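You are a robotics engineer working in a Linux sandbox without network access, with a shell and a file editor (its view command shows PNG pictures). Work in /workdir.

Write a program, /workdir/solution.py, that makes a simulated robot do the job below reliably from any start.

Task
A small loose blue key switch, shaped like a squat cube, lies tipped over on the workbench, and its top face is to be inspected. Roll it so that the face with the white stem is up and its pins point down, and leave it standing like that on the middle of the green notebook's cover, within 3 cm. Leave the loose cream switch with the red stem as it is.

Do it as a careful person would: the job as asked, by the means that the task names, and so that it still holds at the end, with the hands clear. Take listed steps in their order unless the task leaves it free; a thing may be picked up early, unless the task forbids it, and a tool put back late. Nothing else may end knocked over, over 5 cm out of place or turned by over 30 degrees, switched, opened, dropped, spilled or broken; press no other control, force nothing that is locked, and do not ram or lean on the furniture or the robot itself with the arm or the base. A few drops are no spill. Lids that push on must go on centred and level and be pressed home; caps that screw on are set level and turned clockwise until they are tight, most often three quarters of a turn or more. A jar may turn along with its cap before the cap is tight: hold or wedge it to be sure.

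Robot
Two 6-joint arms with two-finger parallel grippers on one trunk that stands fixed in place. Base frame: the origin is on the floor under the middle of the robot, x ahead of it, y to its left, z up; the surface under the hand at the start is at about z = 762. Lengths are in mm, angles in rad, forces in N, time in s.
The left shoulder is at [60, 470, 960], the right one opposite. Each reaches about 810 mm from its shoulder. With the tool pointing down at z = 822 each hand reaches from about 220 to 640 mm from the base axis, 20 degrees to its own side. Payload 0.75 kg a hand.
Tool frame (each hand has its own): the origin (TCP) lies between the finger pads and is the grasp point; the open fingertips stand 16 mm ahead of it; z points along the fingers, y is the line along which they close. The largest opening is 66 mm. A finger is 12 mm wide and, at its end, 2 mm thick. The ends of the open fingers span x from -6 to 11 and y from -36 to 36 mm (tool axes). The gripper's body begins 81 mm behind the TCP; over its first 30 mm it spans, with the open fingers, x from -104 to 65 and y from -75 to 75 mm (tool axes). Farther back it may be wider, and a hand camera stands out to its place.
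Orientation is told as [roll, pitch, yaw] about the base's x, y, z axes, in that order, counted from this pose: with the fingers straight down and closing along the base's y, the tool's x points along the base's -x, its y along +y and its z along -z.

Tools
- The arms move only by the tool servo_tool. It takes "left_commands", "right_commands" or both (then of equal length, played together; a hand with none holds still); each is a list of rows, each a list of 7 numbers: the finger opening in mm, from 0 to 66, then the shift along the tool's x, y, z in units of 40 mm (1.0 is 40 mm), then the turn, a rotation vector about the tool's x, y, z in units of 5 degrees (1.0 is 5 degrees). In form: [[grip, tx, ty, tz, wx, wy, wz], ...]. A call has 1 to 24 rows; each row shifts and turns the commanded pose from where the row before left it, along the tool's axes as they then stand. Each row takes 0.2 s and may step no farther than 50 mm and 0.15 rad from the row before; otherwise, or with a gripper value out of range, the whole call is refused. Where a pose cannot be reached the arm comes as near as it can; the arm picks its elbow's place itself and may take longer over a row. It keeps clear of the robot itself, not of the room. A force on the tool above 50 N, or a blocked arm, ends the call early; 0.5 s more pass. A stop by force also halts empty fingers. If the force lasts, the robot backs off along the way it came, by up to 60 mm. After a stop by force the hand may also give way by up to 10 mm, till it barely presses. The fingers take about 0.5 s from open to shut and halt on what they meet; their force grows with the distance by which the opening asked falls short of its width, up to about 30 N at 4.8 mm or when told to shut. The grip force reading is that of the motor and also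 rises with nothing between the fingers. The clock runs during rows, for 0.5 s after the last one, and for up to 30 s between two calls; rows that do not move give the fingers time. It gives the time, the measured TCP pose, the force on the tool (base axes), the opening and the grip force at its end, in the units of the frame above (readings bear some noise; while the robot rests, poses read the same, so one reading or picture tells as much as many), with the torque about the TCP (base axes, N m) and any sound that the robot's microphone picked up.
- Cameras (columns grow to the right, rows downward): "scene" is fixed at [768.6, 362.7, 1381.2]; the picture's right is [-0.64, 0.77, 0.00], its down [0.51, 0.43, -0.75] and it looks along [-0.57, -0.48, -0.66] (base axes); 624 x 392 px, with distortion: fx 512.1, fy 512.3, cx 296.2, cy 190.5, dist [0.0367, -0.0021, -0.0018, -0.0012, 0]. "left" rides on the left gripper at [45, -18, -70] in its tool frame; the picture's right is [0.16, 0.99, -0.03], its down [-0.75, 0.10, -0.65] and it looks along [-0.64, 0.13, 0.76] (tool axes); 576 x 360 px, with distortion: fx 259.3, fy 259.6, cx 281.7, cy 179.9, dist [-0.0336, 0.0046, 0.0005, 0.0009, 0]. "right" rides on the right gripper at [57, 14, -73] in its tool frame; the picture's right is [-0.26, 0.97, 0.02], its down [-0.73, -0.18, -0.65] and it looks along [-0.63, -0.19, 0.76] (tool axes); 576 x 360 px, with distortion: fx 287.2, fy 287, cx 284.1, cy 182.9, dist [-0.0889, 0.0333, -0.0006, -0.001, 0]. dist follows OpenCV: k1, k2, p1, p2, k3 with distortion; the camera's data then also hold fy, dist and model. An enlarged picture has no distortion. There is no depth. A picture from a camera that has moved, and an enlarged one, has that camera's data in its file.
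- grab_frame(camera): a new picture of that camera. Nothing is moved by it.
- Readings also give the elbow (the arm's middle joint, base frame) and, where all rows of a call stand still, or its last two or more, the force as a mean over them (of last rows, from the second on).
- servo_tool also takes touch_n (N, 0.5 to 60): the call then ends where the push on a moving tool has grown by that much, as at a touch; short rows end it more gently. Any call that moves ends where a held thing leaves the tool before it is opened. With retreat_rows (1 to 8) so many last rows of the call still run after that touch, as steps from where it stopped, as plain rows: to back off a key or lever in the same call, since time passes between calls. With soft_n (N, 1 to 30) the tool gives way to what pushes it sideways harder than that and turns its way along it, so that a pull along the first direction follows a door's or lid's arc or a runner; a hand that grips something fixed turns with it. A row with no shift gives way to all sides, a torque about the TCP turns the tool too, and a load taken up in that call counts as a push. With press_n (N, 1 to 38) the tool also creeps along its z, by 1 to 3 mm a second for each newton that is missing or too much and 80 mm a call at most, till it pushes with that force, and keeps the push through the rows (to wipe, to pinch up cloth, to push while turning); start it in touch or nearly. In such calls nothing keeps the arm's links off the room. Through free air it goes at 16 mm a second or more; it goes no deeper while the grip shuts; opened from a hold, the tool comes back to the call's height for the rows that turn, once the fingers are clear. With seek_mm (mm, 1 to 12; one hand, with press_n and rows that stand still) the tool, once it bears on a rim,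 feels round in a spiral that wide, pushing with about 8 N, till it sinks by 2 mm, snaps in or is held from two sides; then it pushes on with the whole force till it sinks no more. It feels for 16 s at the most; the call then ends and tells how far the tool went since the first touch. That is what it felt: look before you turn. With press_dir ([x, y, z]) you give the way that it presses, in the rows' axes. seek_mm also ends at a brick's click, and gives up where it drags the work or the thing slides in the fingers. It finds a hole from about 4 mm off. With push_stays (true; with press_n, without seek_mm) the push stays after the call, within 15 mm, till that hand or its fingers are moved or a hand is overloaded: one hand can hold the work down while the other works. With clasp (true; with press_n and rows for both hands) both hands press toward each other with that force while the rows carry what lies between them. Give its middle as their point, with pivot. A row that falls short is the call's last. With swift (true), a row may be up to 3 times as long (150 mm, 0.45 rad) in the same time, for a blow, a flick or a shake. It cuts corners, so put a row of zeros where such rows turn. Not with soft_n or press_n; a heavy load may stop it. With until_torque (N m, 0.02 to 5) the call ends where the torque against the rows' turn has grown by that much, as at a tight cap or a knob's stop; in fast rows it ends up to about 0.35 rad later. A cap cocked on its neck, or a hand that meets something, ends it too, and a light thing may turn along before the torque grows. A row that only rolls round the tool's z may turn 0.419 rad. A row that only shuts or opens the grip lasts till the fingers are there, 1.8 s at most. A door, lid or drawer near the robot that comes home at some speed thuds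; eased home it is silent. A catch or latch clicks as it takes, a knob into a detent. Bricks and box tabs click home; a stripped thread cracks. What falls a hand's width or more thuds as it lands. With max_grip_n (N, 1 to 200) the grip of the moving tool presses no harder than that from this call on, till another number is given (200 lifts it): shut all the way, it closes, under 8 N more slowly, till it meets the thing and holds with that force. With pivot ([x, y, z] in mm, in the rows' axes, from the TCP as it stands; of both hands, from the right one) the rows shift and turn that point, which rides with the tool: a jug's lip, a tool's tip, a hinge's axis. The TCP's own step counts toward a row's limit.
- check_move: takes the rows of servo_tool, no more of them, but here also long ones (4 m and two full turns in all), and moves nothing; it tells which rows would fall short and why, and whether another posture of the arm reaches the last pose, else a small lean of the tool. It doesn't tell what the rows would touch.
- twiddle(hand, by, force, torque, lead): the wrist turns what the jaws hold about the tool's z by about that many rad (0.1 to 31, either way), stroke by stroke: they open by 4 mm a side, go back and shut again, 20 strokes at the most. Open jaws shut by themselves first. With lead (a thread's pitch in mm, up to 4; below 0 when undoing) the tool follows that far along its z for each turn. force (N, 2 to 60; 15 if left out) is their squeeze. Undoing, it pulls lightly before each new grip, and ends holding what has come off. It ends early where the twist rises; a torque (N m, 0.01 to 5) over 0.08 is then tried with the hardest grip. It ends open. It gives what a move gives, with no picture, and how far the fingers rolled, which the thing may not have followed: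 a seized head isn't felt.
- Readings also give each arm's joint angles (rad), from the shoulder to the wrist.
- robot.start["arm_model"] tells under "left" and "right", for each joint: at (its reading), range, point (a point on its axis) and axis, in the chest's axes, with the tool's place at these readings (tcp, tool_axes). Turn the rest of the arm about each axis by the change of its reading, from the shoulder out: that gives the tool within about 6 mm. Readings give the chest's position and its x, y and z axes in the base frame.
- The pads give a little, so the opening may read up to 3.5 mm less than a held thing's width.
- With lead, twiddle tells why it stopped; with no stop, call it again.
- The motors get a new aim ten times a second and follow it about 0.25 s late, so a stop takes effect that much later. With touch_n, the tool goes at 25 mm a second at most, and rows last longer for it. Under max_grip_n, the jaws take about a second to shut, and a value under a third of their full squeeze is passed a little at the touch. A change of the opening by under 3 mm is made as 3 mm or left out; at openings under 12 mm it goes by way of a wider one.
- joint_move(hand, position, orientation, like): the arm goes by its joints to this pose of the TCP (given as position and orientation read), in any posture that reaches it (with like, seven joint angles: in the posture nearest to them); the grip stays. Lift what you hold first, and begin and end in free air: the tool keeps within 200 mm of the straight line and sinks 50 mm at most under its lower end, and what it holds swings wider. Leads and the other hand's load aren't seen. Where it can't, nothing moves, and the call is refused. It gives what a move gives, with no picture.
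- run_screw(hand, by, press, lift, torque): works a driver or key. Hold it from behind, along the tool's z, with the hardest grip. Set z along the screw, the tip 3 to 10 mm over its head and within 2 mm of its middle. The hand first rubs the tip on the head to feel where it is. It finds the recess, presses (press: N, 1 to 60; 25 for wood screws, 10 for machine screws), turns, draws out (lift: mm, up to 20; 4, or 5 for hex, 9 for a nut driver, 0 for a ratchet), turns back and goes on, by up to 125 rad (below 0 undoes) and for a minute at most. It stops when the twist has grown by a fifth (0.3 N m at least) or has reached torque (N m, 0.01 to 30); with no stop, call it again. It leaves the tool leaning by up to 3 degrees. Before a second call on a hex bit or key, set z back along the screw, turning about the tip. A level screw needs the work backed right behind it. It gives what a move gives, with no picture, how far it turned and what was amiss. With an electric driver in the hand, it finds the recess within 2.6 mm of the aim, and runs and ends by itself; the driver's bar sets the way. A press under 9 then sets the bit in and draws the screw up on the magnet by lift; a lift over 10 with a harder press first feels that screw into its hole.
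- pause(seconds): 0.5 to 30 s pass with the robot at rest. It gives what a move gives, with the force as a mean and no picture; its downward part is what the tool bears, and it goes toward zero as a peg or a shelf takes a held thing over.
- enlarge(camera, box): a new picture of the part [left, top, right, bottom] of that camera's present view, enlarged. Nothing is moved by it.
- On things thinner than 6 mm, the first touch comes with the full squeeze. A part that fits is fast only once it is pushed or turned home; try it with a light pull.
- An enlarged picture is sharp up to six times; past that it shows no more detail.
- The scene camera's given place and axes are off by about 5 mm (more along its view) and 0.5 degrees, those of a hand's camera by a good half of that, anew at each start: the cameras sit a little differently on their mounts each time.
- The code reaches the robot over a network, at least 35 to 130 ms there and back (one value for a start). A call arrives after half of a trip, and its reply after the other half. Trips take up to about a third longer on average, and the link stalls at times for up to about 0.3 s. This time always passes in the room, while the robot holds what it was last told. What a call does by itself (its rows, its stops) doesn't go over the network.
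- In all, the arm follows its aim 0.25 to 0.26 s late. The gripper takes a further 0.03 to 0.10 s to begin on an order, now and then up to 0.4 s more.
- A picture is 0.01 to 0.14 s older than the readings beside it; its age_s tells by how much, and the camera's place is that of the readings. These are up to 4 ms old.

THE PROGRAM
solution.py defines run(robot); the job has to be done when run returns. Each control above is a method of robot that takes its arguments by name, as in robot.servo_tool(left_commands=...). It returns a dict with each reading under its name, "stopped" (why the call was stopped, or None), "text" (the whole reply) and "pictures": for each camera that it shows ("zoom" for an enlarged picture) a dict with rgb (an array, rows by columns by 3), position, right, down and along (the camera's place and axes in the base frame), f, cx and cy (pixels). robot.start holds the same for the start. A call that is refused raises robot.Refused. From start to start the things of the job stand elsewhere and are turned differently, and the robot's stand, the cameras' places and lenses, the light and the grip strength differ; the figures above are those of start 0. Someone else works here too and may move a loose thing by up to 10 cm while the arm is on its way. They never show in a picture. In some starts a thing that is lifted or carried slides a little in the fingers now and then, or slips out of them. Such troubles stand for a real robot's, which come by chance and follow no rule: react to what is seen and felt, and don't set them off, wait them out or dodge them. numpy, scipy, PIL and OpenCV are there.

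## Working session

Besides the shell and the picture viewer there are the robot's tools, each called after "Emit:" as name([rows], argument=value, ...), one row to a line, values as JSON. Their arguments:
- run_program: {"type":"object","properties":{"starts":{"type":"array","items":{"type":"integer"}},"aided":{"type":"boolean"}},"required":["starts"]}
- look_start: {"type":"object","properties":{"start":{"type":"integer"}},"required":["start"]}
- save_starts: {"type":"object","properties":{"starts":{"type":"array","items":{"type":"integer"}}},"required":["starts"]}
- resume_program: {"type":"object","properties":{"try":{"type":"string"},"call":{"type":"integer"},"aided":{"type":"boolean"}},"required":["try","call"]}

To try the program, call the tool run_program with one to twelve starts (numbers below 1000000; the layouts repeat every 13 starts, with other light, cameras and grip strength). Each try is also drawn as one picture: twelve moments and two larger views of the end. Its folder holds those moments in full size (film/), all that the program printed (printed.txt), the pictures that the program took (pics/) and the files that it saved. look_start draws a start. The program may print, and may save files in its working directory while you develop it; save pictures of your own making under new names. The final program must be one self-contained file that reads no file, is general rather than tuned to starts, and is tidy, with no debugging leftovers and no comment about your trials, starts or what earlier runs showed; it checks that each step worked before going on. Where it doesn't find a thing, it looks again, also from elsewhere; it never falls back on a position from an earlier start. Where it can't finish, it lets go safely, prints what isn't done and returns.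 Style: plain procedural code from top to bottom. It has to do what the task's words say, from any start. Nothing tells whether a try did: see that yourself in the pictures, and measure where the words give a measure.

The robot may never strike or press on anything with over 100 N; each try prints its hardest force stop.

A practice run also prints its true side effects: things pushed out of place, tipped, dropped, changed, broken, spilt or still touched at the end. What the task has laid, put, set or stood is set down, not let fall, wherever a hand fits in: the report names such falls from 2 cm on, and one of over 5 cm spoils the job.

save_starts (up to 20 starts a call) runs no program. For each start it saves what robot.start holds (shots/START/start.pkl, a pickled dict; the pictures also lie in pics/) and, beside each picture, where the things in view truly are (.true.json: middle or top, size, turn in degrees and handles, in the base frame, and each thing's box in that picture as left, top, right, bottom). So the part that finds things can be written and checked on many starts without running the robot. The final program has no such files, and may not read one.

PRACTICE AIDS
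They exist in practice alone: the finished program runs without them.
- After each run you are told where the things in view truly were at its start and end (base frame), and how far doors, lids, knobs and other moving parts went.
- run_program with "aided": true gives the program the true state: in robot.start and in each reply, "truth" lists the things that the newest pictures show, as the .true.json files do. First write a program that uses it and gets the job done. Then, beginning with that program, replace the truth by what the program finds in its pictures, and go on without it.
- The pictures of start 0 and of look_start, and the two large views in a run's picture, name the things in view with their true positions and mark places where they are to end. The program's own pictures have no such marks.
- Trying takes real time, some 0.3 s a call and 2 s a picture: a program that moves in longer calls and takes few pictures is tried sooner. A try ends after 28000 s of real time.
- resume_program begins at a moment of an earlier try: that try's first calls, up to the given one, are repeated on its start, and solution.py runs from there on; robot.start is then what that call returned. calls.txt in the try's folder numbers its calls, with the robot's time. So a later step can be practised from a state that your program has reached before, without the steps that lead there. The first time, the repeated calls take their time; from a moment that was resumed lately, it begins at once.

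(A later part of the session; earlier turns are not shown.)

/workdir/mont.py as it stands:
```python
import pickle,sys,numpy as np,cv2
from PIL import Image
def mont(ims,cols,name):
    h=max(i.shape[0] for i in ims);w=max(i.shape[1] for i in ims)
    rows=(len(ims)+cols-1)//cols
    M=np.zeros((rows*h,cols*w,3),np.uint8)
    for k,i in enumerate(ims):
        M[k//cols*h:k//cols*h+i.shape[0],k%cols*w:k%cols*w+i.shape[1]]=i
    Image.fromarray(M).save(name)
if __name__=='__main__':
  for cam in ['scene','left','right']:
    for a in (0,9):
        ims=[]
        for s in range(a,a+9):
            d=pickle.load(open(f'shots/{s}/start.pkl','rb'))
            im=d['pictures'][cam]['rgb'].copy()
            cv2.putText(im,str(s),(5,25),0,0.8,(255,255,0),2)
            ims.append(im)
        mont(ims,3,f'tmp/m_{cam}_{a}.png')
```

```bash
cd /workdir && ls && wc -l src/* && cat src/a_geometry.py src/d_arm.py src/e_look.py
```

```text
an1.py
an2.py
arm.py
dbg.py
exp.py
find.py
fing.py
fitdims.py
kin.py
lib.py
mont.py
pics
runs
shots
show.py
solution.py
src
start0
t1.py
t2.py
tmp
truth.py
vis.py
  105 src/a_geometry.py
  218 src/b_switch.py
   69 src/c_bench.py
  163 src/d_arm.py
   56 src/e_look.py
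   42 src/x_exp.py
   20 src/z_debug.py
  673 total
"""Stands the loose blue key switch, stem up, on the middle of the green notebook's cover.

Lengths are in mm. A pose is a position p and a rotation matrix R in the base frame.
"""
import cv2
import numpy as np
from scipy.spatial.transform import Rotation

UP = np.array([0.0, 0.0, 1.0])
HANDS = ("left", "right")


# ---------------------------------------------------------------- geometry and pictures

def unit(v):
    return v / np.linalg.norm(v, axis=-1, keepdims=True)


def rot(v):
    return cv2.Rodrigues(np.asarray(v, float))[0]


def rotvec(R):
    return Rotation.from_matrix(R).as_rotvec()


def angle(a, b):
    """The angle between two directions, in degrees."""
    return float(np.degrees(np.arccos(np.clip(unit(a) @ unit(b), -1, 1))))


def apart(a, b):
    """The level distance between two points."""
    return float(np.linalg.norm((a - b)[:2]))


def swing(a, b):
    """The smallest rotation that takes direction a to direction b."""
    axis = np.cross(a, b)
    return rot(axis / (np.linalg.norm(axis) + 1e-12) * np.radians(angle(a, b)))


def frame_about(z):
    """A rotation whose third column is z."""
    x = unit(np.cross(np.eye(3)[np.argmin(np.abs(z))], z))
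    return np.column_stack([x, np.cross(z, x), z])


def lattice(values, dimensions):
    return np.stack(np.meshgrid(*[values] * dimensions), -1)


def axes(pic):
    return np.column_stack([pic["right"], pic["down"], pic["along"]])


def placed(pic, position, R):
    """The same picture with its camera at another pose."""
    return dict(pic, position=position, right=R[:, 0], down=R[:, 1], along=R[:, 2])


def lens(pic):
    matrix = np.array([[pic["f"], 0, pic["cx"]], [0, pic.get("fy", pic["f"]), pic["cy"]], [0, 0, 1.0]])
    return matrix, np.asarray(pic.get("dist", np.zeros(5)), float)


def project(pic, points):
    local = (np.reshape(points, (-1, 3)) - pic["position"]) @ axes(pic)
    pixels = cv2.projectPoints(local, np.zeros(3), np.zeros(3), *lens(pic))[0]
    return pixels.reshape(np.shape(points)[:-1] + (2,))


def in_view(pic, points):
    pixels = project(pic, points)
    inside = (pixels > 1).all(-1) & (pixels < np.array(pic["rgb"].shape[1::-1]) - 2).all(-1)
    return inside & (unit(points - pic["position"]) @ pic["along"] > 0.55)


def rays(pic, pixels):
    flat = cv2.undistortPoints(np.reshape(pixels, (-1, 1, 2)).astype(float), *lens(pic))[:, 0]
    ways = unit(np.column_stack([flat, np.ones(len(flat))]) @ axes(pic).T)
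    return ways.reshape(np.shape(pixels)[:-1] + (3,))


def on_level(pic, pixels, z):
    """Where the rays through these pixels come down to height z."""
    ways = rays(pic, pixels)
    return pic["position"] + ways * (z - pic["position"][2]) / np.minimum(ways[..., 2:], -0.05)


def sample(image, pixels):
    grid = np.asarray(pixels, np.float32)
    return cv2.remap(np.asarray(image, np.float32), grid[..., 0], grid[..., 1], cv2.INTER_LINEAR,
                     borderMode=cv2.BORDER_REPLICATE)


def balanced(pic, blur=0.8):
    """The picture with its colour cast taken out; pale grey things come out near 1."""
    rgb = cv2.GaussianBlur(pic["rgb"].astype(np.float32), (0, 0), blur)
    low, high = rgb.min(2), rgb.max(2)
    pale = (low > 0.68 * high) & (low > 0.55 * np.percentile(low, 99.7))
    if (pale & (high < 250)).sum() > 200:
        pale &= high < 250
    return rgb / (np.median(rgb[pale], 0) if pale.any() else np.float32(160))


# ---------------------------------------------------------------- the arms

JOINTS = [0, 1, 3, 4, 5, 6]  # the third of the seven readings is a dummy
FINGERS_DOWN = np.diag([-1.0, 1.0, -1.0])
TIP = np.array([2.4, 0.0, 15.6])  # midway between the fingers' ends, in the tool's frame
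FINGER_HALF_WIDTH = 4.9


def take_reading(arm, reply):
    name = arm["name"]
    arm["p"] = np.array(reply[name + "_position"], float)
    arm["R"] = Rotation.from_euler("xyz", reply[name + "_orientation"]).as_matrix() @ FINGERS_DOWN
    arm["q"] = np.array(reply[name + "_joint angles"])[JOINTS]
    arm["width"] = reply[name + "_grip_width"]


def new_arm(start, name):
    """An arm's model and state. "skew" turns the tool's axes as read into the true ones; "aim" is the command."""
    model, chest = start["arm_model"][name], np.array(start["chest position"])
    arm = {"name": name, "zero": np.array(model["at"])[JOINTS], "range": np.array(model["range"])[JOINTS],
           "points": np.array(model["point"])[JOINTS] + chest, "axes": unit(np.array(model["axis"])[JOINTS]),
           "skew": np.eye(3), "trim": np.zeros((2, 6)), "lead": np.zeros(6), "outline_score": 0.0}
    take_reading(arm, start)
    arm["grip"], arm["home"] = float(np.clip(arm["width"], 0, 66)), (arm["p"], arm["R"])
    arm["lead"][1] = slack(arm, arm["q"])[:, 1] @ [0.3, 0.7]
    arm["aim"] = forward(arm, arm["zero"] + arm["lead"])[:2]
    return arm


def forward(arm, q):
    """Tool position, tool axes, Jacobian and joint places at the joint angles q."""
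    R, shift, places, spins = np.eye(3), np.zeros(3), [], []
    for axis, point, turn in zip(arm["axes"], arm["points"], q - arm["zero"]):
        places.append(R @ point + shift)
        spins.append(R @ axis)
        R = R @ rot(axis * turn)
        shift = places[-1] - R @ point
    p = R @ arm["home"][0] + shift
    return p, R @ arm["home"][1], np.hstack([np.cross(spins, p - places), spins]).T, np.array(places)


def inverse(arm, p, R, q):
    """The joint angles near q that give a tool pose, or None."""
    for _ in range(20):
        at, turned, jacobian, _ = forward(arm, q)
        error = np.append(p - at, rotvec(R @ turned.T))
        if np.linalg.norm(error * [1, 1, 1, 200, 200, 200]) < 0.02:
            return q
        step = np.linalg.lstsq(jacobian, error, rcond=None)[0]
        q = q + step * min(1, 0.4 / np.abs(step).max())
    return None


def tip_pose(arm):
    """Where the fingertips are, and the tool's true axes."""
    R = arm["skew"] @ arm["R"]
    return arm["p"] + R @ TIP, R


def posture(arm, tip, R, spare=0.0):
    """Joint angles that put the fingertips at a pose, or None; spare (0 to 1) leaves room for corrections."""
    p, R = tip - R @ TIP, arm["skew"].T @ R
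    shoulder, (home_p, home_R) = arm["points"][1], arm["home"]
    way, was = p + R @ ((arm["points"][4] - home_p) @ home_R) - shoulder, arm["points"][4] - shoulder
    if not 170 < np.linalg.norm(way) < 602 - 22 * spare:
        return None
    slew = np.arctan2(way[1], way[0]) - np.arctan2(was[1], was[0])
    spin = rotvec(swing(R[:, 2], -UP) @ R @ home_R.T)[2] - slew
    roll = (arm["zero"][5] + spin * arm["axes"][5, 2] + np.pi) % (2 * np.pi) - np.pi
    q = inverse(arm, p, R, np.array([arm["zero"][0] + slew * arm["axes"][0, 2], 0.6, 1.4, 0, 1.1, roll]))
    if q is None or abs(q[3]) > 1.5 - 0.3 * spare or q[4] < 0.15 + 0.2 * spare:
        return None
    q[5] = (q[5] + np.pi) % (2 * np.pi) - np.pi
    margin = 0.06 + 0.2 * spare
    return q if (q > arm["range"][:, 0] + margin).all() and (q < arm["range"][:, 1] - margin).all() else None


def slack(arm, q):
    """How far each joint's command must lead it to turn it backward (first row) and forward (second row)."""
    places = forward(arm, q)[3]
    reach = apart(places[4], places[1])
    return arm["trim"] + np.array([[-3, -4 - 0.085 * reach, -7, -2, -4, -2], [3, 9 - 0.029 * reach, 7, 2, 4, 2]]) / 1000


def play(robot, arm, poses, **options):
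    """Commands tool poses, one a row. False if the arm was stopped or fell short."""
    for first in range(0, len(poses), 24):
        rows = []
        for p, R in poses[first:first + 24]:
            at, turned = arm["aim"]
            rows.append([arm["grip"], *((p - at) @ turned / 40).tolist(),
                         *(np.degrees(rotvec(turned.T @ R)) / 5).tolist()])
            arm["aim"] = (p, R)
        reply = robot.servo_tool(**{arm["name"] + "_commands": rows}, **options)
        take_reading(arm, reply)
        if reply["stopped"] or "short" in reply["text"]:
            arm["aim"], arm["lead"] = (arm["p"], arm["R"]), np.zeros(6)
            return False
    return True


def move(robot, arm, tip, R, pace=25.0, learn=0.5):
    """Takes the fingertips straight to a pose, pace mm a row, leading each joint by its slack. True if it ran."""
    goal = posture(arm, tip, R)
    if goal is None:
        return False
    begin = inverse(arm, arm["p"], arm["R"], arm["q"])
    begin = arm["q"] if begin is None else begin
    origin, target = arm["p"], forward(arm, goal)[0]
    way = np.sign(goal - begin) * (np.abs(goal - begin) > 0.0012)
    turn = max(np.abs(goal - begin).max(), np.abs(goal - begin)[[0, 3, 5]].sum())
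    poses = []
    for share in np.linspace(0, 1, int(max(np.linalg.norm(target - origin) / pace, turn / 0.1)) + 2):
        blend = begin + share * (goal - begin)
        q = inverse(arm, origin + share * (target - origin), forward(arm, blend)[1], blend)
        q = blend if q is None else q
        backward, onward = slack(arm, q)
        lead = np.where(way == 0, arm["lead"], np.where(way > 0, onward, backward))
        poses.append(forward(arm, q + lead)[:2])
    if not play(robot, arm, poses + poses[-1:]):
        return False
    end = inverse(arm, arm["p"], arm["R"], arm["q"])
    shortfall = goal - (arm["q"] if end is None else end)
    arm["lead"] = lead + shortfall
    arm["trim"] += learn * np.clip(shortfall, -0.012, 0.012) * [way < 0, way > 0]
    return True


def set_grip(robot, arm, opening, rows=1, **options):
    arm["grip"] = float(opening)
    return play(robot, arm, [arm["aim"]] * rows, **options)


def finger_outline(opening):
    """Points on the fingers' outlines as the hand's camera sees them (from the tips' middle), and their ways."""
    w = FINGER_HALF_WIDTH
    corners = np.array([[-w - 5.7, 0, -30], [-w, 0, 0], [w, 0, 0], [w, 1.8, 0], [w + 5, 12.5, -25]])
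    points, ways = [], []
    for side in (1, -1):
        line = (corners + [0, opening / 2, 0]) * [1, side, 1]
        for a, b, count in zip(line, line[1:], (8, 8, 2, 8)):
            points += [a + (b - a) * (i + 0.5) / count for i in range(count)]
            ways += [side * unit(b - a)] * count
    return np.array(points), np.array(ways)


def calibrate_mount(arm, pic):
    """Finds where the hand's camera sits against the fingertips, from their outline in a picture."""
    pic = placed(pic, (pic["position"] - arm["p"]) @ arm["R"] - TIP, arm["R"].T @ axes(pic))
    light = cv2.GaussianBlur(pic["rgb"].max(2).astype(np.float32), (0, 0), 0.7)
    points, ways = finger_outline(arm["width"])
    outward = unit(project(pic, points + 0.1 * ways) - project(pic, points))[:, ::-1] * [1, -1]
    offset = np.zeros(3)
    for reach, step, width in ((11, 1.0, 2.5), (3, 0.4, 1.5), (3, 0.15, 1.5)):
        tries = offset + step * lattice(np.arange(-reach, reach + 1), 3).reshape(-1, 1, 3)
        pixels = project(pic, points + tries)
        contrast = sample(light, pixels + width * outward) - sample(light, pixels - width * outward)
        scores = (contrast / (sample(light, pixels + 4 * outward) + sample(light, pixels - 4 * outward) + 30)).mean(1)
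        offset = tries[scores.argmax(), 0]
    if "mount" not in arm or scores.max() > arm["outline_score"]:
        arm["mount"], arm["outline_score"] = (pic["position"] - offset, axes(pic)), scores.max()


# ---------------------------------------------------------------- looking

GOOD_FIT = 0.58


def corrected(world, camera, pic):
    """A picture with its camera where it is known to be now."""
    if camera == "scene":
        return dict(pic, position=pic["position"] + world["scene_shift"])
    (tip, R), (offset, turned) = tip_pose(world[camera]), world[camera]["mount"]
    return placed(pic, tip + R @ offset, R @ turned)


def wide_picture(robot, world, camera):
    return corrected(world, camera, robot.grab_frame(camera=camera)["pictures"][camera])


def enlarged(robot, world, camera, box):
    return corrected(world, camera, robot.enlarge(camera=camera, box=[int(v) for v in box])["pictures"]["zoom"])


def close_picture(robot, world, camera, place, span):
    """An enlarged picture about span mm high round a place; None if that is out of view."""
    view = corrected(world, camera, robot.start["pictures"][camera])
    if not in_view(view, place):
        return None
    size = np.array(view["rgb"].shape[1::-1])
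    half = np.clip(0.5 * span * view["f"] / ((place - view["position"]) @ view["along"]), size[1] / 13, size[1] / 2)
    middle = np.clip(project(view, place), half, size - half)
    return enlarged(robot, world, camera, [*(middle - half), *(middle + half)])


def look(robot, world, camera, place, R=None, span=48):
    """The switch as a camera sees it near a place, or None."""
    pic = close_picture(robot, world, camera, place, span)
    fit = pic and fit_switch(pic, place, R)
    if not fit or fit["score"] < GOOD_FIT:
        return None
    if not 0.7 < np.linalg.norm(fit["p"] - pic["position"]) / np.linalg.norm(place - pic["position"]) < 1.35:
        return None
    return dict(fit, eye=pic["position"], camera=camera)


def look_at_rest(robot, world, arm, place, R=None, span=48):
    """The resting switch from close by. Its known resting tilts show how the hand truly leans."""
    switch = look(robot, world, arm["name"], place, R, span)
    if switch:
        poses = [(switch["R"] @ rot(UP * turn), rest) for turn in (0, np.pi) for rest in (STANDING, TIPPED)]
        for turned, rest in poses:
            if angle(arm["skew"].T @ turned @ rest, UP) < 11:
                fix = swing(turned @ rest, UP)
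                arm["skew"] = fix @ arm["skew"]
                return dict(switch, p=arm["p"] + fix @ (switch["p"] - arm["p"]), R=fix @ turned)
    return switch
```

```bash
cd /workdir && cat src/x_exp.py src/z_debug.py show.py && ls runs/007_start0 && cat runs/007_start0/printed.txt runs/007_start0/notes.txt
```

```text
import pickle
np.set_printoptions(precision=1,suppress=True,linewidth=200)
def tool_axes(closing,pitch):
    return rot(closing*np.radians(pitch))@np.column_stack([np.cross(closing,-UP),closing,-UP])
def run(robot):
    world={h:new_arm(robot.start,h) for h in HANDS}; world['scene_shift']=np.zeros(3)
    for h in HANDS: calibrate_mount(world[h],robot.start['pictures'][h]); print(h,world[h]['outline_score'],np.degrees(rotvec(world[h]['aim'][1]@FINGERS_DOWN.T)))
    T={t['name']:t for t in robot.start['truth']}
    sw=look(robot,world,'scene',np.array(T['spare low key switch']['centre']),span=90); sw['p']=np.array(T['spare low key switch']['centre'])
    goal=np.array(T['notebook']['centre']); goal[2]=T['notebook']['foot_top_z'][1]
    arm=world['left' if sw['p'][1]>50 else 'right']
    place_pitch=-24 if arm['name']=='left' else -10
    def axes_for(sw):
        c=unit(sw['R'][:,0]*[1,1,0]); roll=np.degrees(rotvec(swing(sw['R']@STANDING,UP)))@c
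        if abs(roll)<10 and c[1]<0: c=-c;roll=-roll
        return tool_axes(c,place_pitch-roll)
    R=axes_for(sw); arm['grip']=32.
    print(move(robot,arm,sw['p']+100*UP,R), move(robot,arm,sw['p']-45*R[:,2],R))
    for d in (22,10,-1,-2):
        sw=look_at_rest(robot,world,arm,sw['p'],sw['R'],70 if d>20 else 48); R=axes_for(sw)
        print('sw',sw['p'],'skew',np.degrees(rotvec(arm['skew'])))
        move(robot,arm,sw['p']-d*R[:,2],R,pace=8)
    sw=look_at_rest(robot,world,arm,sw['p'],sw['R']); tip,R=tip_pose(arm); print('rel',(sw['p']-tip)@R,'sw',sw['p'])
    close_picture(robot,world,'scene',sw['p'],60)
    set_grip(robot,arm,0,max_grip_n=12); print('width',arm['width'])
    def held(p,Rs):
        s=look(robot,world,arm['name'],p,Rs); tip,R=tip_pose(arm); print('held',(s['p']-tip)@R,np.degrees(rotvec(swing(s['R']@STANDING,UP))),arm['width']); return (s['p']-tip)@R,R.T@s['R']
    hp,hR=held(sw['p'],sw['R'])
    move(robot,arm,tip+45*UP,R,pace=10); tip,R=tip_pose(arm); hp,hR=held(tip+R@hp,R@hR)
    R=swing(R@hR@STANDING,UP)@R
    out=unit((goal-arm['points'][1])*[1,1,0]); R=swing(unit(R[:,2]*[1,1,0]),out)@R
    print(move(robot,arm,goal+40*UP,R)); tip,R2=tip_pose(arm); hp,hR=held(tip+R2@hp,R2@hR)
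    base=goal-R@hp+5.3*UP
    move(robot,arm,base+25*UP,R); move(robot,arm,base+14*UP,R,pace=5)
    for i in range(16):
        p,Ra=arm['aim']; play(robot,arm,[(p-1.5*UP,Ra)]); print('down',i,tip_pose(arm)[0]-base,(arm['aim'][0]-arm['p']),LOG[-1][2][arm['name']+'_wrist_force'],(arm['q']*1000).round())
        if i%3==0:
            tip,R2=tip_pose(arm); hp,hR=held(tip+R2@hp,R2@hR); close_picture(robot,world,'scene',goal+8*UP,60)
    set_grip(robot,arm,28); tip,R2=tip_pose(arm); print('open',tip-base); held(tip+R2@hp,R2@hR); close_picture(robot,world,'scene',goal+8*UP,60)
    p=tip+R2@hp
    move(robot,arm,tip+30*UP,R2,pace=8); sw=look_at_rest(robot,world,arm,p); print('sw',sw['p'],'skew',np.degrees(rotvec(arm['skew'])),angle(sw['R'][:,2],UP)); close_picture(robot,world,'scene',goal+8*UP,60)

import pickle, time as _time, traceback as _tb
np.set_printoptions(precision=1,suppress=True,linewidth=200)
LOG=[]; FITS=[]; _run=run; _fit=fit_switch; NOTES=[]
def note(*a): NOTES.append(f'[{len(LOG)}] '+' '.join(f'{x:.2f}' if isinstance(x,(float,np.floating)) else str(x) for x in a))
def fit_switch(pic,place,R=None,*a,**k):
    f=_fit(pic,place,R,*a,**k); FITS.append((len(LOG),pic,place,R,f and dict(f))); return f
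class _Spy:
    def __init__(s,r): s.r=r; s.start=r.start; s.Refused=r.Refused
    def __getattr__(s,n):
        def call(**k):
            out=getattr(s.r,n)(**k); LOG.append((n,k,out))
            if out.get('stopped'): note('STOPPED',out['stopped'])
            return out
        return call
def run(robot):
    t=_time.time()
    try: _run(_Spy(robot))
    finally:
        pickle.dump((LOG,FITS,robot.start),open('log.pkl','wb')); open('notes.txt','w').write('\n'.join(NOTES)+f'\nreal {_time.time()-t:.0f}\n')
import pickle,sys,glob,numpy as np,lib as V,cv2
from mont import mont
def overlay(pic,place,f,size,txt):
    p=place if f is None else f['p']
    c=V.project(pic,p); k=size/(36*pic['f']/((p-pic['position'])@pic['along']))
    M=np.array([[k,0,size/2-k*c[0]],[0,k,size/2-k*c[1]]])
    im=cv2.warpAffine(pic['rgb'],M,(size,size),flags=cv2.INTER_CUBIC)
    if f is not None:
        pts,_,_,tr=V.edge_matches(pic,V.colour_maps(pic),p,f['R'],0.4)[:4]
        for u,t in zip(V.project(pic,pts),tr):
            u=M[:,:2]@u+M[:,2]; cv2.circle(im,(int(round(u[0])),int(round(u[1]))),0,(0,255,0) if t>.5 else (255,0,0),-1)
        R=f['R']; txt+=f" {f['score']:.2f} t{V.angle(R[:,2],V.UP):.0f} y{np.degrees(np.arctan2(R[1,0],R[0,0])):.0f}"
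    cv2.rectangle(im,(0,0),(size,14),(0,0,0),-1); cv2.putText(im,txt,(2,11),0,0.38,(255,255,0),1)
    return im
if __name__=='__main__':
    ims=[]
    for d in sys.argv[1:]:
        d,*rng=d.split(':'); lo,hi=map(int,rng) if rng else (0,9999)
        LOG,FITS,st=pickle.load(open(d+'/log.pkl','rb'))
        ims+=[overlay(pic,place,f,200,str(n)) for n,pic,place,R,f in FITS if lo<=n<=hi]
    mont(ims,8,'tmp/a.png')
calls.txt
film
film.png
log.pkl
notes.txt
pics
printed.txt
solution.py
left 0.41018423 [ 0.1 -0.1 -0.1]
right 0.42976758 [-0.1 -0.1  0.1]
True True
sw [438.3 187.6 767.3] skew [ 2.6 -4.5  0. ]
sw [438.8 185.8 768.2] skew [ 2.3 -4.5  0. ]
sw [438.5 185.7 768.1] skew [ 2.4 -4.6  0. ]
sw [438.4 185.2 768.2] skew [ 2.1 -4.6  0. ]
rel [-1.  -0.2 -4. ] sw [438.3 185.5 768.3]
width 14.5
held [-1.2  0.5 -4.1] [-22.5   6.1   0. ] 14.5
held [-1.4  0.6 -3.7] [-21.7   5.8   0. ] 14.5
False
held [-1.3  0.6 -4.1] [-7.8  1.7  0. ] 14.5
down 0 [21.2 29.9  8.4] [-0.2 -0.1 -1. ] [10.8, -15.8, -1.0] [ 953. 1012.  834.   99.  958. -115.]
held [-1.4  0.6 -3.8] [-2.7 -0.6  0. ] 14.5
down 1 [21.  30.3  7.2] [ 0.  -0.5 -1.3] [8.8, -14.0, -2.7] [ 953. 1012.  838.   99.  955. -115.]
down 2 [21.1 30.3  7.2] [ 0.  -0.5 -2.8] [6.4, -10.4, -1.1] [ 953. 1012.  838.   99.  955. -115.]
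down 3 [21.5 29.8  7.5] [-0.4  0.  -4.6] [5.8, -9.4, 0.0] [ 953. 1011.  838.   99.  951. -115.]
held [-1.4  0.6 -3.9] [-2.4 -0.4  0. ] 14.5
down 4 [22.3 29.1  7.5] [-1.2  0.6 -6.1] [10.9, -15.1, 0.6] [ 953. 1011.  840.   99.  946. -115.]
down 5 [21.9 29.3  6.6] [-0.8  0.4 -6.7] [3.8, -5.9, -0.4] [ 953. 1011.  841.   99.  942. -115.]
down 6 [21.9 29.3  6.6] [-0.8  0.4 -8.2] [1.4, -1.5, 1.9] [ 953. 1011.  841.   99.  942. -115.]
held [-1.4  0.6 -3.8] [-2.1 -0.3  0. ] 14.5
down 7 [22.7 28.5  7.1] [ -1.5   1.2 -10.2] [8.4, -11.0, 1.7] [ 953. 1011.  841.   99.  937. -115.]
down 8 [22.7 28.5  6.8] [ -1.5   1.2 -11.4] [-2.4, 2.5, 2.5] [ 953. 1011.  843.   99.  935. -115.]
down 9 [22.7 28.5  6.8] [ -1.5   1.2 -12.9] [-3.2, 5.0, 3.4] [ 953. 1011.  843.   99.  935. -117.]
held [-1.3  0.6 -4. ] [-1.9 -0.3  0. ] 14.5
down 10 [23.  28.1  7. ] [ -1.8   1.5 -14.6] [-1.3, 1.7, 2.8] [ 953. 1011.  843.   99.  934. -117.]
down 11 [23.1 27.9  7.1] [ -1.9   1.7 -16.2] [-7.4, 10.9, 3.5] [ 953. 1011.  843.   99.  932. -117.]
down 12 [23.1 27.8  6.2] [ -1.9   1.8 -16.8] [-11.4, 15.0, 3.2] [ 953. 1012.  843.   99.  932. -117.]
held [-1.4  0.6 -3.9] [-1.8 -0.   0. ] 14.5
down 13 [23.4 27.5  4.4] [ -2.2   2.1 -16.5] [-10.4, 12.4, 3.8] [ 953. 1016.  843.   99.  927. -117.]
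down 14 [23.7 27.5  3. ] [ -2.5   2.1 -16.6] [-6.9, 6.0, 4.7] [ 953. 1019.  843.   99.  922. -119.]
down 15 [23.9 27.2  1.7] [ -2.6   2.4 -16.8] [-4.8, 6.6, 4.6] [ 953. 1021.  843.   99.  918. -119.]
held [-1.4  0.6 -3.8] [-1.6  0.1  0. ] 14.5
open [23.8 27.5  0.5]
held [-0.2  0.6 -1.4] [-6.1  0.1  0. ] 28.4
Traceback (most recent call last):
  File "solution.py", line 671, in run
    try: _run(_Spy(robot))
         ~~~~^^^^^^^^^^^^^
  File "solution.py", line 653, in run
    move(robot,arm,tip+30*UP,R2,pace=8); sw=look_at_rest(robot,world,arm,p); print('sw',sw['p'],'skew',np.degrees(rotvec(arm['skew'])),angle(sw['R'][:,2],UP)); close_picture(robot,world,'scene',goal+8*UP,60)
    ~~~~^^^^^^^^^^^^^^^^^^^^^^^^^^^^^^^
  File "solution.py", line 513, in move
    if not play(robot, arm, poses + poses[-1:]):
           ~~~~^^^^^^^^^^^^^^^^^^^^^^^^^^^^^^^^
  File "solution.py", line 487, in play
    reply = robot.servo_tool(**{arm["name"] + "_commands": rows}, **options)
  File "solution.py", line 665, in call
    out=getattr(s.r,n)(**k); LOG.append((n,k,out))
Refused: row 1 steps farther than a row can; nothing moved
[18] STOPPED stopped in row 16 (left hand): the force on the tool passed its limit at 50 N (the readings are from after the stop) (hand on the other arm); the commanded pose is now the measured one
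[20] STOPPED stopped in row 5 (left hand): the force on the tool passed its limit at 50 N (the readings are from after the stop) (hand on the other arm); the commanded pose is now the measured one
[21] STOPPED stopped in row 12 (left hand): the force on the tool passed its limit at 50 N (the readings are from after the stop) (hand on the other arm); the commanded pose is now the measured one
real 54
```

```bash
cd /workdir && cat src/b_switch.py src/c_bench.py; cat truth.py mont.py t2.py
```

```text
# ---------------------------------------------------------------- the switch's shape and its pose in a picture

BLUE, GREY, WHITE = 1, 2, 3

# Blocks in the switch's own axes: z along the stem, the pins on the +y side, the origin at mid height.
# Each has a low corner, a high corner, a taper, a colour and a number of probes on its edges along x, y and z.
PARTS = [
    ((-6.72, -6.72, -2.23), (6.72, 6.72, 2.67), -0.15, BLUE, (13, 13, 4)),  # base
    ((-7.5, -7.5, 2.67), (7.5, 7.5, 3.2), 0, BLUE, (15, 15, 0)),  # flange
    ((-6.77, -6.77, 3.2), (6.77, 6.77, 5.17), 0.54, GREY, (13, 13, 0)),  # lid
    ((-5.0, -2.15, 5.17), (5.0, 2.15, 8.14), 0, WHITE, (10, 4, 3)),  # stem
    ((-1.5, 2.15, 5.17), (1.5, 3.33, 8.05), 0, WHITE, (4, 2, 3)),  # nose of the stem
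    ((-7.05, 1.7, -2.2), (7.05, 4.93, 2.67), 0, GREY, (0, 3, 4)),  # clips
    ((-7.05, -4.93, -2.2), (7.05, -1.7, 2.67), 0, GREY, (0, 3, 4)),
    ((-1.4, -1.4, -4.85), (1.4, 1.4, -2.23), 0, BLUE, (0, 0, 0)),  # post and pegs
    ((4.7, -0.8, -4.75), (6.3, 0.8, -2.23), 0, BLUE, (0, 0, 0)),
    ((-6.3, -0.8, -4.75), (-4.7, 0.8, -2.23), 0, BLUE, (0, 0, 0)),
    ((-0.5, 5.85, -5.4), (0.5, 6.15, -2.23), 0, WHITE, (1, 0, 2)),  # pins
    ((4.55, 3.85, -5.4), (5.55, 4.15, -2.23), 0, WHITE, (1, 0, 2)),
]

# Which way is up, in the switch's axes, when it stands on its pins and when it lies tipped on its back edge.
STANDING = unit(np.array([0.018, 0.047, 1.0]))
TIPPED = unit(np.array([0.0, 0.454, 0.891]))


def build_shape():
    """Corners, face planes and edge probes of the switch's blocks."""
    corners, normals, offsets, probes = [], [], [], []
    for number, (low, high, taper, _, counts) in enumerate(PARTS):
        ends = np.moveaxis(np.indices((2, 2, 2)), 0, -1)
        corner = np.where(ends, high, low) + taper * ends[..., 2:] * (1 - 2 * ends) * [1, 1, 0]
        slope = taper / (high[2] - low[2])
        normal = np.array([[-1, 0, slope], [0, -1, slope], [0, 0, -1], [1, 0, slope], [0, 1, slope], [0, 0, 1]])
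        corners.append(corner.reshape(8, 3))
        normals.append(normal)
        offsets.append(np.append(normal[:3] @ corner[0, 0, 0], normal[3:] @ corner[1, 1, 1]))
        for axis, count in enumerate(counts):
            for a, b in np.moveaxis(corner, axis, 2).reshape(4, 2, 3):
                probes += [(a + (b - a) * (i + 1) / (count + 1), unit(b - a), number) for i in range(count)]
    at, way, part = (np.array(column) for column in zip(*probes))
    return {"corners": np.vstack(corners), "normals": np.swapaxes(normals, 0, 1), "offsets": np.transpose(offsets),
            "colours": np.array([block[3] for block in PARTS]), "probe_at": at, "probe_way": way, "probe_part": part}


SHAPE = build_shape()


def foot_depth(R):
    """How far the switch reaches below its middle."""
    return -(SHAPE["corners"] @ R[2]).min()


def cast(eye, ways):
    """What rays in the switch's axes meet first: colour (0 for nothing), face number and distance."""
    slope = (SHAPE["normals"] @ ways.T + 1e-9).astype(np.float32)
    reach = (SHAPE["offsets"] - SHAPE["normals"] @ eye).astype(np.float32)[..., None] / slope
    enter = np.where(slope < 0, reach, -np.inf)
    near = enter.max(0)
    near[near > np.where(slope < 0, np.inf, reach).min(0)] = np.inf
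    part, n = near.argmin(0), np.arange(len(ways))
    hit = np.isfinite(near[part, n])
    return SHAPE["colours"][part] * hit, np.where(hit, 6 * part + enter[:, part, n].argmax(0), -1), near[part, n]


BEARINGS = np.radians(np.arange(0, 360, 5))
RINGS = np.linspace(0.08, 1.0, 14)[:, None, None] * np.stack([np.cos(BEARINGS), np.sin(BEARINGS)], -1)


def signature(mask):
    """Middle, radius and ring spectra of a blob, for matching it at any size and turn."""
    centre, radius = cv2.minEnclosingCircle(cv2.findNonZero((mask > 0.5).astype(np.uint8)))
    rings = sample(cv2.GaussianBlur(mask, (0, 0), radius / 14), centre + radius * RINGS)
    rings = (rings - rings.mean()) * np.sqrt(RINGS[:, :1, 0])
    return np.array(centre), radius, np.fft.rfft(rings / (np.linalg.norm(rings) + 1e-9))


def build_views(count=400):
    """Signatures of the switch's blue parts as seen from all round."""
    views, plane = [], lattice(np.arange(-40, 41) / 3, 2).reshape(-1, 2)
    for i in range(count):
        z, bearing = 1 - (2 * i + 1) / count, i * np.pi * (3 - np.sqrt(5))
        view = frame_about(np.append(np.sqrt(1 - z * z) * np.array([np.cos(bearing), np.sin(bearing)]), z))
        colour = cast(-200 * view[:, 2], unit(plane @ view[:, :2].T + 200 * view[:, 2]))[0]
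        centre, radius, rings = signature((colour == BLUE).reshape(81, 81).astype(np.float32))
        views.append((view, (centre - 40) / 3, radius / 3, rings))
    return views


VIEWS = build_views()


def colour_maps(pic):
    """Blueness, brightness and darkness of a picture; None if nothing in it is blue."""
    rgb = balanced(pic)
    excess = rgb[..., 2] - rgb[..., :2].max(2)
    mask = (excess > 0.16 * rgb[..., 2]) & (excess > 0.06)
    if mask.sum() < 30:
        return None
    level = np.percentile(excess[mask], 75)
    mask &= excess > 0.3 * level
    return {"blue": np.clip(excess / level, 0, 1.2), "mask": mask.astype(np.float32),
            "light": np.log(rgb.mean(2) + 0.1), "dark": ((rgb.max(2) < 0.33) & ~mask).astype(np.float32)}


def lone_blobs(pic, maps, place):
    """Masks of the blue blobs of a switch's size that lie wholly in the picture, the nearest to place first."""
    scale = pic["f"] / ((place - pic["position"]) @ pic["along"])
    gap = int(7 * scale) | 1
    count, labels = cv2.connectedComponents(cv2.dilate(cv2.medianBlur(maps["mask"].astype(np.uint8), 3),
                                                       np.ones((gap, gap))))
    blobs = []
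    for label in range(1, count):
        mask = maps["mask"] * (labels == label)
        pixels = cv2.findNonZero(mask.astype(np.uint8))
        centre, radius = cv2.minEnclosingCircle(pixels)
        if 4.5 < radius / scale < 15 and mask[1:-1, 1:-1].sum() == len(pixels):
            blobs.append((np.linalg.norm(centre - project(pic, place)), np.array(centre), mask))
    return [blob[1:] for blob in sorted(blobs, key=lambda blob: blob[0])]


def first_guesses(pic, middle, mask, distance, count=12):
    """Poses at which the switch's blue parts would look like this blob."""
    sight = frame_about(rays(pic, middle))
    plane = lattice(np.arange(-120, 121) / 6, 2) @ sight[:, :2].T
    flat = sample(mask, project(pic, pic["position"] + distance * sight[:, 2] + plane))
    if (flat > 0.5).sum() < 30:
        return []
    centre, radius, rings = signature(flat)
    centre, radius = (centre - 120) / 6, radius / 6
    match = np.fft.irfft((np.conj([view[3] for view in VIEWS]) * rings).sum(1))
    guesses = []
    for index in np.argsort(-match, axis=None)[:800]:
        view, offset, size, _ = VIEWS[index // len(BEARINGS)]
        turned = sight @ rot(UP * BEARINGS[index % len(BEARINGS)])
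        R = turned @ view.T
        if all(R[:, 2] @ other[:, 2] < 0.95 or abs(R[:, 0] @ other[:, 0]) < 0.9 for _, other in guesses):
            p = pic["position"] + sight @ np.append(centre, distance) * size / radius - turned[:, :2] @ offset
            guesses.append((p, R))
            if len(guesses) == count:
                break
    return guesses


def edge_matches(pic, maps, p, R, span):
    """For each visible probe: its place, the way across its edge, the gap to the edge in the picture, a weight."""
    eye = (pic["position"] - p) @ R
    sight = SHAPE["probe_at"] - eye
    side = unit(np.cross(sight, SHAPE["probe_way"]))
    colour_a, face_a, depth_a = cast(eye, unit(sight + 0.12 * side))
    colour_b, face_b, depth_b = cast(eye, unit(sight - 0.12 * side))
    sign = (colour_a == BLUE) * 1.0 - (colour_b == BLUE)
    seen = (face_a != face_b) & (np.maximum(depth_a, depth_b) > np.linalg.norm(sight, axis=1) - 0.5)
    seen &= (face_a // 6 == SHAPE["probe_part"]) | (face_b // 6 == SHAPE["probe_part"])
    seen &= (sign != 0) | (colour_a == WHITE) | (colour_b == WHITE)
    points, across, sign = SHAPE["probe_at"][seen] @ R.T + p, side[seen] @ R.T, sign[seen, None]
    steps = np.arange(-span - 0.2, span + 0.25, 0.1)
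    pixels = project(pic, points)
    lines = pixels[:, None] + steps[:, None] * (project(pic, points + across) - pixels)[:, None]
    blue, light = sample(maps["blue"], lines), sample(maps["light"], lines)
    plain = np.maximum(blue, sample(maps["dark"], lines)) < 0.35
    rise = np.where(sign != 0, (blue[:, 4:] - blue[:, :-4]) * sign,
                    4 * np.abs(light[:, 4:] - light[:, :-4]) * plain[:, 4:] * plain[:, :-4])
    steps = steps[2:-2]
    best = (rise * np.exp(-0.5 * (steps / span) ** 2)).argmax(1)
    strength = rise[np.arange(len(rise)), best]
    peak = np.clip(rise - 0.6 * strength[:, None], 1e-9, None) * (np.abs(steps - steps[best, None]) < 0.35)
    return points, across, peak @ steps / peak.sum(1), np.clip(2.5 * strength - 0.25, 0, 1)


def refine(pic, maps, p, R, spans):
    """Draws the switch's edges onto those in the picture, searching ever more narrowly."""
    for span in spans:
        points, across, gaps, trust = edge_matches(pic, maps, p, R, span)
        effect = np.hstack([across, np.cross(points - p, across)])
        sight = p - pic["position"]
        damping = np.diag([0.01, 0.01, 0.01, 3, 3, 3])
        damping[:3, :3] -= np.outer(unit(sight), unit(sight)) * (0.01 - 64 / (sight @ sight))
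        step = np.zeros(6)
        for _ in range(3):
            weight = trust / (1 + ((gaps - effect @ step) / (0.25 * span)) ** 2)
            step = np.linalg.solve((effect.T * weight) @ effect + span * damping, effect.T @ (weight * gaps))
        p, R = p + step[:3], rot(step[3:]) @ R
    return p, R


def fit_score(pic, maps, p, R):
    """How well the switch at this pose explains the picture's blue areas and edges, from 0 to 1."""
    _, _, gaps, trust = edge_matches(pic, maps, p, R, 0.4)
    grid = p + lattice(np.linspace(-14, 14, 64), 2) @ frame_about(unit(p - pic["position"]))[:, :2].T
    colour = cast((pic["position"] - p) @ R, unit(grid.reshape(-1, 3) - pic["position"]) @ R)[0].reshape(64, 64)
    pixels = project(pic, grid)
    mask, model = sample(maps["mask"], pixels), (colour == BLUE) * (1 - 0.7 * sample(maps["dark"], pixels))
    overlap = 2 * (model * mask).sum() / (model.sum() + mask.sum() + 1e-9)
    return 0.5 * overlap + 0.5 * np.mean(trust * np.exp(-0.5 * (gaps / 0.2) ** 2))


def best_fit(pic, maps, guesses, spans):
    poses = [refine(pic, maps, p, R, spans) for p, R in guesses]
    return max(({"p": p, "R": R, "score": fit_score(pic, maps, p, R)} for p, R in poses), key=lambda fit: fit["score"])


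def fit_switch(pic, place, R=None):
    """The pose and score of what looks most like the switch near place (R: its likely turn), or None."""
    maps = colour_maps(pic)
    if maps is None:
        return None
    distance = np.linalg.norm(place - pic["position"])
    guesses = [] if R is None else [(place, R)]
    for middle, mask in lone_blobs(pic, maps, place)[:2]:
        guesses += first_guesses(pic, middle, mask, distance)
    if not guesses:
        return None
    fit = best_fit(pic, maps, guesses, (1.5, 1.2, 1.0, 0.7, 0.5, 0.4))
    quarter_turns = [(fit["p"], fit["R"] @ rot(UP * k * np.pi / 2)) for k in range(4)]
    return best_fit(pic, maps, quarter_turns, (0.9, 0.6, 0.4, 0.4, 0.3, 0.3))


# ---------------------------------------------------------------- the bench in a wide picture

BENCH_Z = 762.0  # a first guess; the hand cameras measure it
COVER_HEIGHT = 13.0
COVER_HALF = np.array([77.5, 105.0])


def blue_spots(pic, z):
    """Merits and places of small blue things that lie by themselves at about height z, the likeliest first."""
    rgb = balanced(pic, 1.2)
    tint = (rgb[..., 2] - rgb[..., :2].max(2)) / (rgb[..., 2] + 0.5) * (pic["rgb"].min(2) < 235)
    around = cv2.medianBlur((1000 * tint).clip(0, 255).astype(np.uint8), 31) / 1000
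    tint = (tint - around - 0.015).clip(0).astype(np.float32)
    smooth, light = cv2.GaussianBlur(tint, (0, 0), 2.5), rgb.max(2)
    spots = []
    for pixel in np.argwhere((smooth == cv2.dilate(smooth, np.ones((11, 11)))) & (smooth > 0.003))[:, ::-1]:
        place = on_level(pic, pixel, z)
        if 170 < place[0] < 740 and abs(place[1]) < 650:
            scale = pic["f"] / ((place - pic["position"]) @ pic["along"])
            disc, ring = pixel + 9 * scale * RINGS, pixel + 29 * scale * RINGS[10:]
            blue, neighbour = sample(tint, disc).mean(), sample(smooth, ring).max()
            open_ground = min(1, (sample(light, ring) > 0.35).mean() / 0.9)
            merit = min(blue, 0.02) * (open_ground * blue / (blue + 4 * neighbour + 1e-9)) ** 2
            if merit > 0.0002:
                spots.append((merit, place))
    return sorted(spots, key=lambda spot: -spot[0])


def from_above(pic, z):
    """A 2 mm grid of places at height z and their colours in the picture; black where it does not show them."""
    xs, ys = np.meshgrid(np.arange(100, 860, 2.0), np.arange(-800, 800, 2.0))
    grid = np.stack([xs, ys, np.full(xs.shape, z)], -1)
    return grid, sample(balanced(pic), project(pic, grid)) * in_view(pic, grid)[..., None]


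def fit_cover(pic, z):
    """The pose of the notebook's cover, which may be partly hidden, and the share of it that shows; or None."""
    grid, rgb = from_above(pic, z)
    green = rgb[..., 1] > 1.16 * np.maximum(rgb[..., 0], rgb[..., 2]) + 0.02
    if green.sum() < 1000:
        return None
    votes = np.where(green, 1.0, -1.0 * (rgb.min(2) > 0.55)).astype(np.float32)
    turns, offsets, shares = np.radians(np.arange(0, 180, 3)), lattice(np.arange(-132, 133, 2.0), 2), []
    for turn in turns:
        shape = (np.abs(offsets @ rot(UP * turn)[:2, :2]) < COVER_HALF).all(2).astype(np.float32)
        shares.append(cv2.filter2D(votes, -1, shape / shape.sum(), borderType=cv2.BORDER_CONSTANT))
    shares = np.array(shares)
    _, rows, columns = np.nonzero(shares > shares.max() - 0.004)
    places = grid[rows, columns]
    return {"p": places.mean(0), "R": rot(UP * turns[shares.max((1, 2)).argmax()]), "share": shares.max(),
            "doubt": np.ptp(places, axis=0).max() / 2}


def cover_margin(cover, places):
    """How far places lie inside the cover's outline; below 0 outside."""
    return (COVER_HALF - np.abs((places - cover["p"]) @ cover["R"])[..., :2]).min(-1)


def free_places(pic, z, cover):
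    """Places with room for the fingers, on the bare bench at height z or on the cover."""
    grid, rgb = from_above(pic, z)
    low = rgb.min(2)
    bare = (low > 0.55) & (low > 0.8 * cv2.blur(low, (15, 15)))
    room = 2 * cv2.distanceTransform(bare.astype(np.uint8), cv2.DIST_L2, 3)
    grid, room = grid[::10, ::10], room[::10, ::10]
    margin = cover_margin(cover, grid)
    return np.vstack([grid[(room > 40) & (margin < -45)], grid[margin > 40] + COVER_HEIGHT * UP])

import json,pickle,sys,glob,numpy as np
def things(s):
    out=[]
    for c in ['scene','left','right']:
        for t in json.load(open(f'shots/{s}/pics/000_{c}.true.json'))['things']:
            m=[o for o in out if o['name']==t['name'] and o['centre']==t['centre']]
            if not m: t['boxes']={}; out.append(t); m=[t]
            if 'box' in t: m[0]['boxes'][c]=t['box']
    return out
def get(s):
    T=things(s)
    sw=([t for t in T if t['name']=='spare low key switch']+[dict(centre=[0,0,0],size=0,yaw=0,tilt=0,foot_top_z=0,boxes={})])[0]
    st=([t for t in T if t['name']=='key stem' and np.linalg.norm(np.array(t['centre'])-sw['centre'])<15]+[{'axis':None,'centre':None}])[0]
    nb=[t for t in T if t['name']=='notebook'][0]
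    cr=[t for t in T if t['name']=='spare key switch']
    return sw,st,nb,(cr[0] if cr else None)
def starts(): return sorted(int(p.split('/')[1]) for p in glob.glob('shots/*'))
if __name__=='__main__':
  for s in starts():
    sw,st,nb,cr=get(s)
    print(s,s%13,sw['centre'],sw['size'],sw['yaw'],sw['tilt'],sw['foot_top_z'],'ax',st['axis'],'|nb',nb['centre'],nb['size'],nb['yaw'],nb['foot_top_z'],'|cr',cr and cr['centre'],cr and cr['tilt'],list(sw['boxes']))
import pickle,sys,numpy as np,cv2
from PIL import Image
def mont(ims,cols,name):
    h=max(i.shape[0] for i in ims);w=max(i.shape[1] for i in ims)
    rows=(len(ims)+cols-1)//cols
    M=np.zeros((rows*h,cols*w,3),np.uint8)
    for k,i in enumerate(ims):
        M[k//cols*h:k//cols*h+i.shape[0],k%cols*w:k%cols*w+i.shape[1]]=i
    Image.fromarray(M).save(name)
if __name__=='__main__':
  for cam in ['scene','left','right']:
    for a in (0,9):
        ims=[]
        for s in range(a,a+9):
            d=pickle.load(open(f'shots/{s}/start.pkl','rb'))
            im=d['pictures'][cam]['rgb'].copy()
            cv2.putText(im,str(s),(5,25),0,0.8,(255,255,0),2)
            ims.append(im)
        mont(ims,3,f'tmp/m_{cam}_{a}.png')
import pickle,time,numpy as np,lib as V,truth,cv2
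from mont import mont
ims=[];out={c:[] for c in('scene','left','right')}
for s in truth.starts():
    d=pickle.load(open(f'shots/{s}/start.pkl','rb')); sw,st,nb,cr=truth.get(s)
    for c in out:
        pic=d['pictures'][c]
        sp=V.blue_spots(pic,770); k=[i for i,x in enumerate(sp) if np.linalg.norm((x[1]-sw['centre'])[:2])<(36 if c=='scene' else 45)]
        if c in sw['boxes']:
            out[c].append(f"{k[0] if k else '-'}/{len(sp)}")
            if not k or k[0]>0:
                b=sw['boxes'][c]
                for u,t in [(((b[0]+b[2])/2,(b[1]+b[3])/2),f'{s}{c[0]} T {1000*sp[k[0]][0] if k else 0:.1f}')]+[(V.project(pic,x[1]),f'F {1000*x[0]:.1f}') for x in sp[:1]]:
                    im=cv2.resize(cv2.getRectSubPix(pic['rgb'],(60,60),(float(u[0]),float(u[1]))),None,fx=2,fy=2); cv2.putText(im,t,(2,12),0,.4,(255,0,0)); ims.append(im)
for c in out: print(c,' '.join(out[c]))
mont(ims,14,'tmp/a.png')
```

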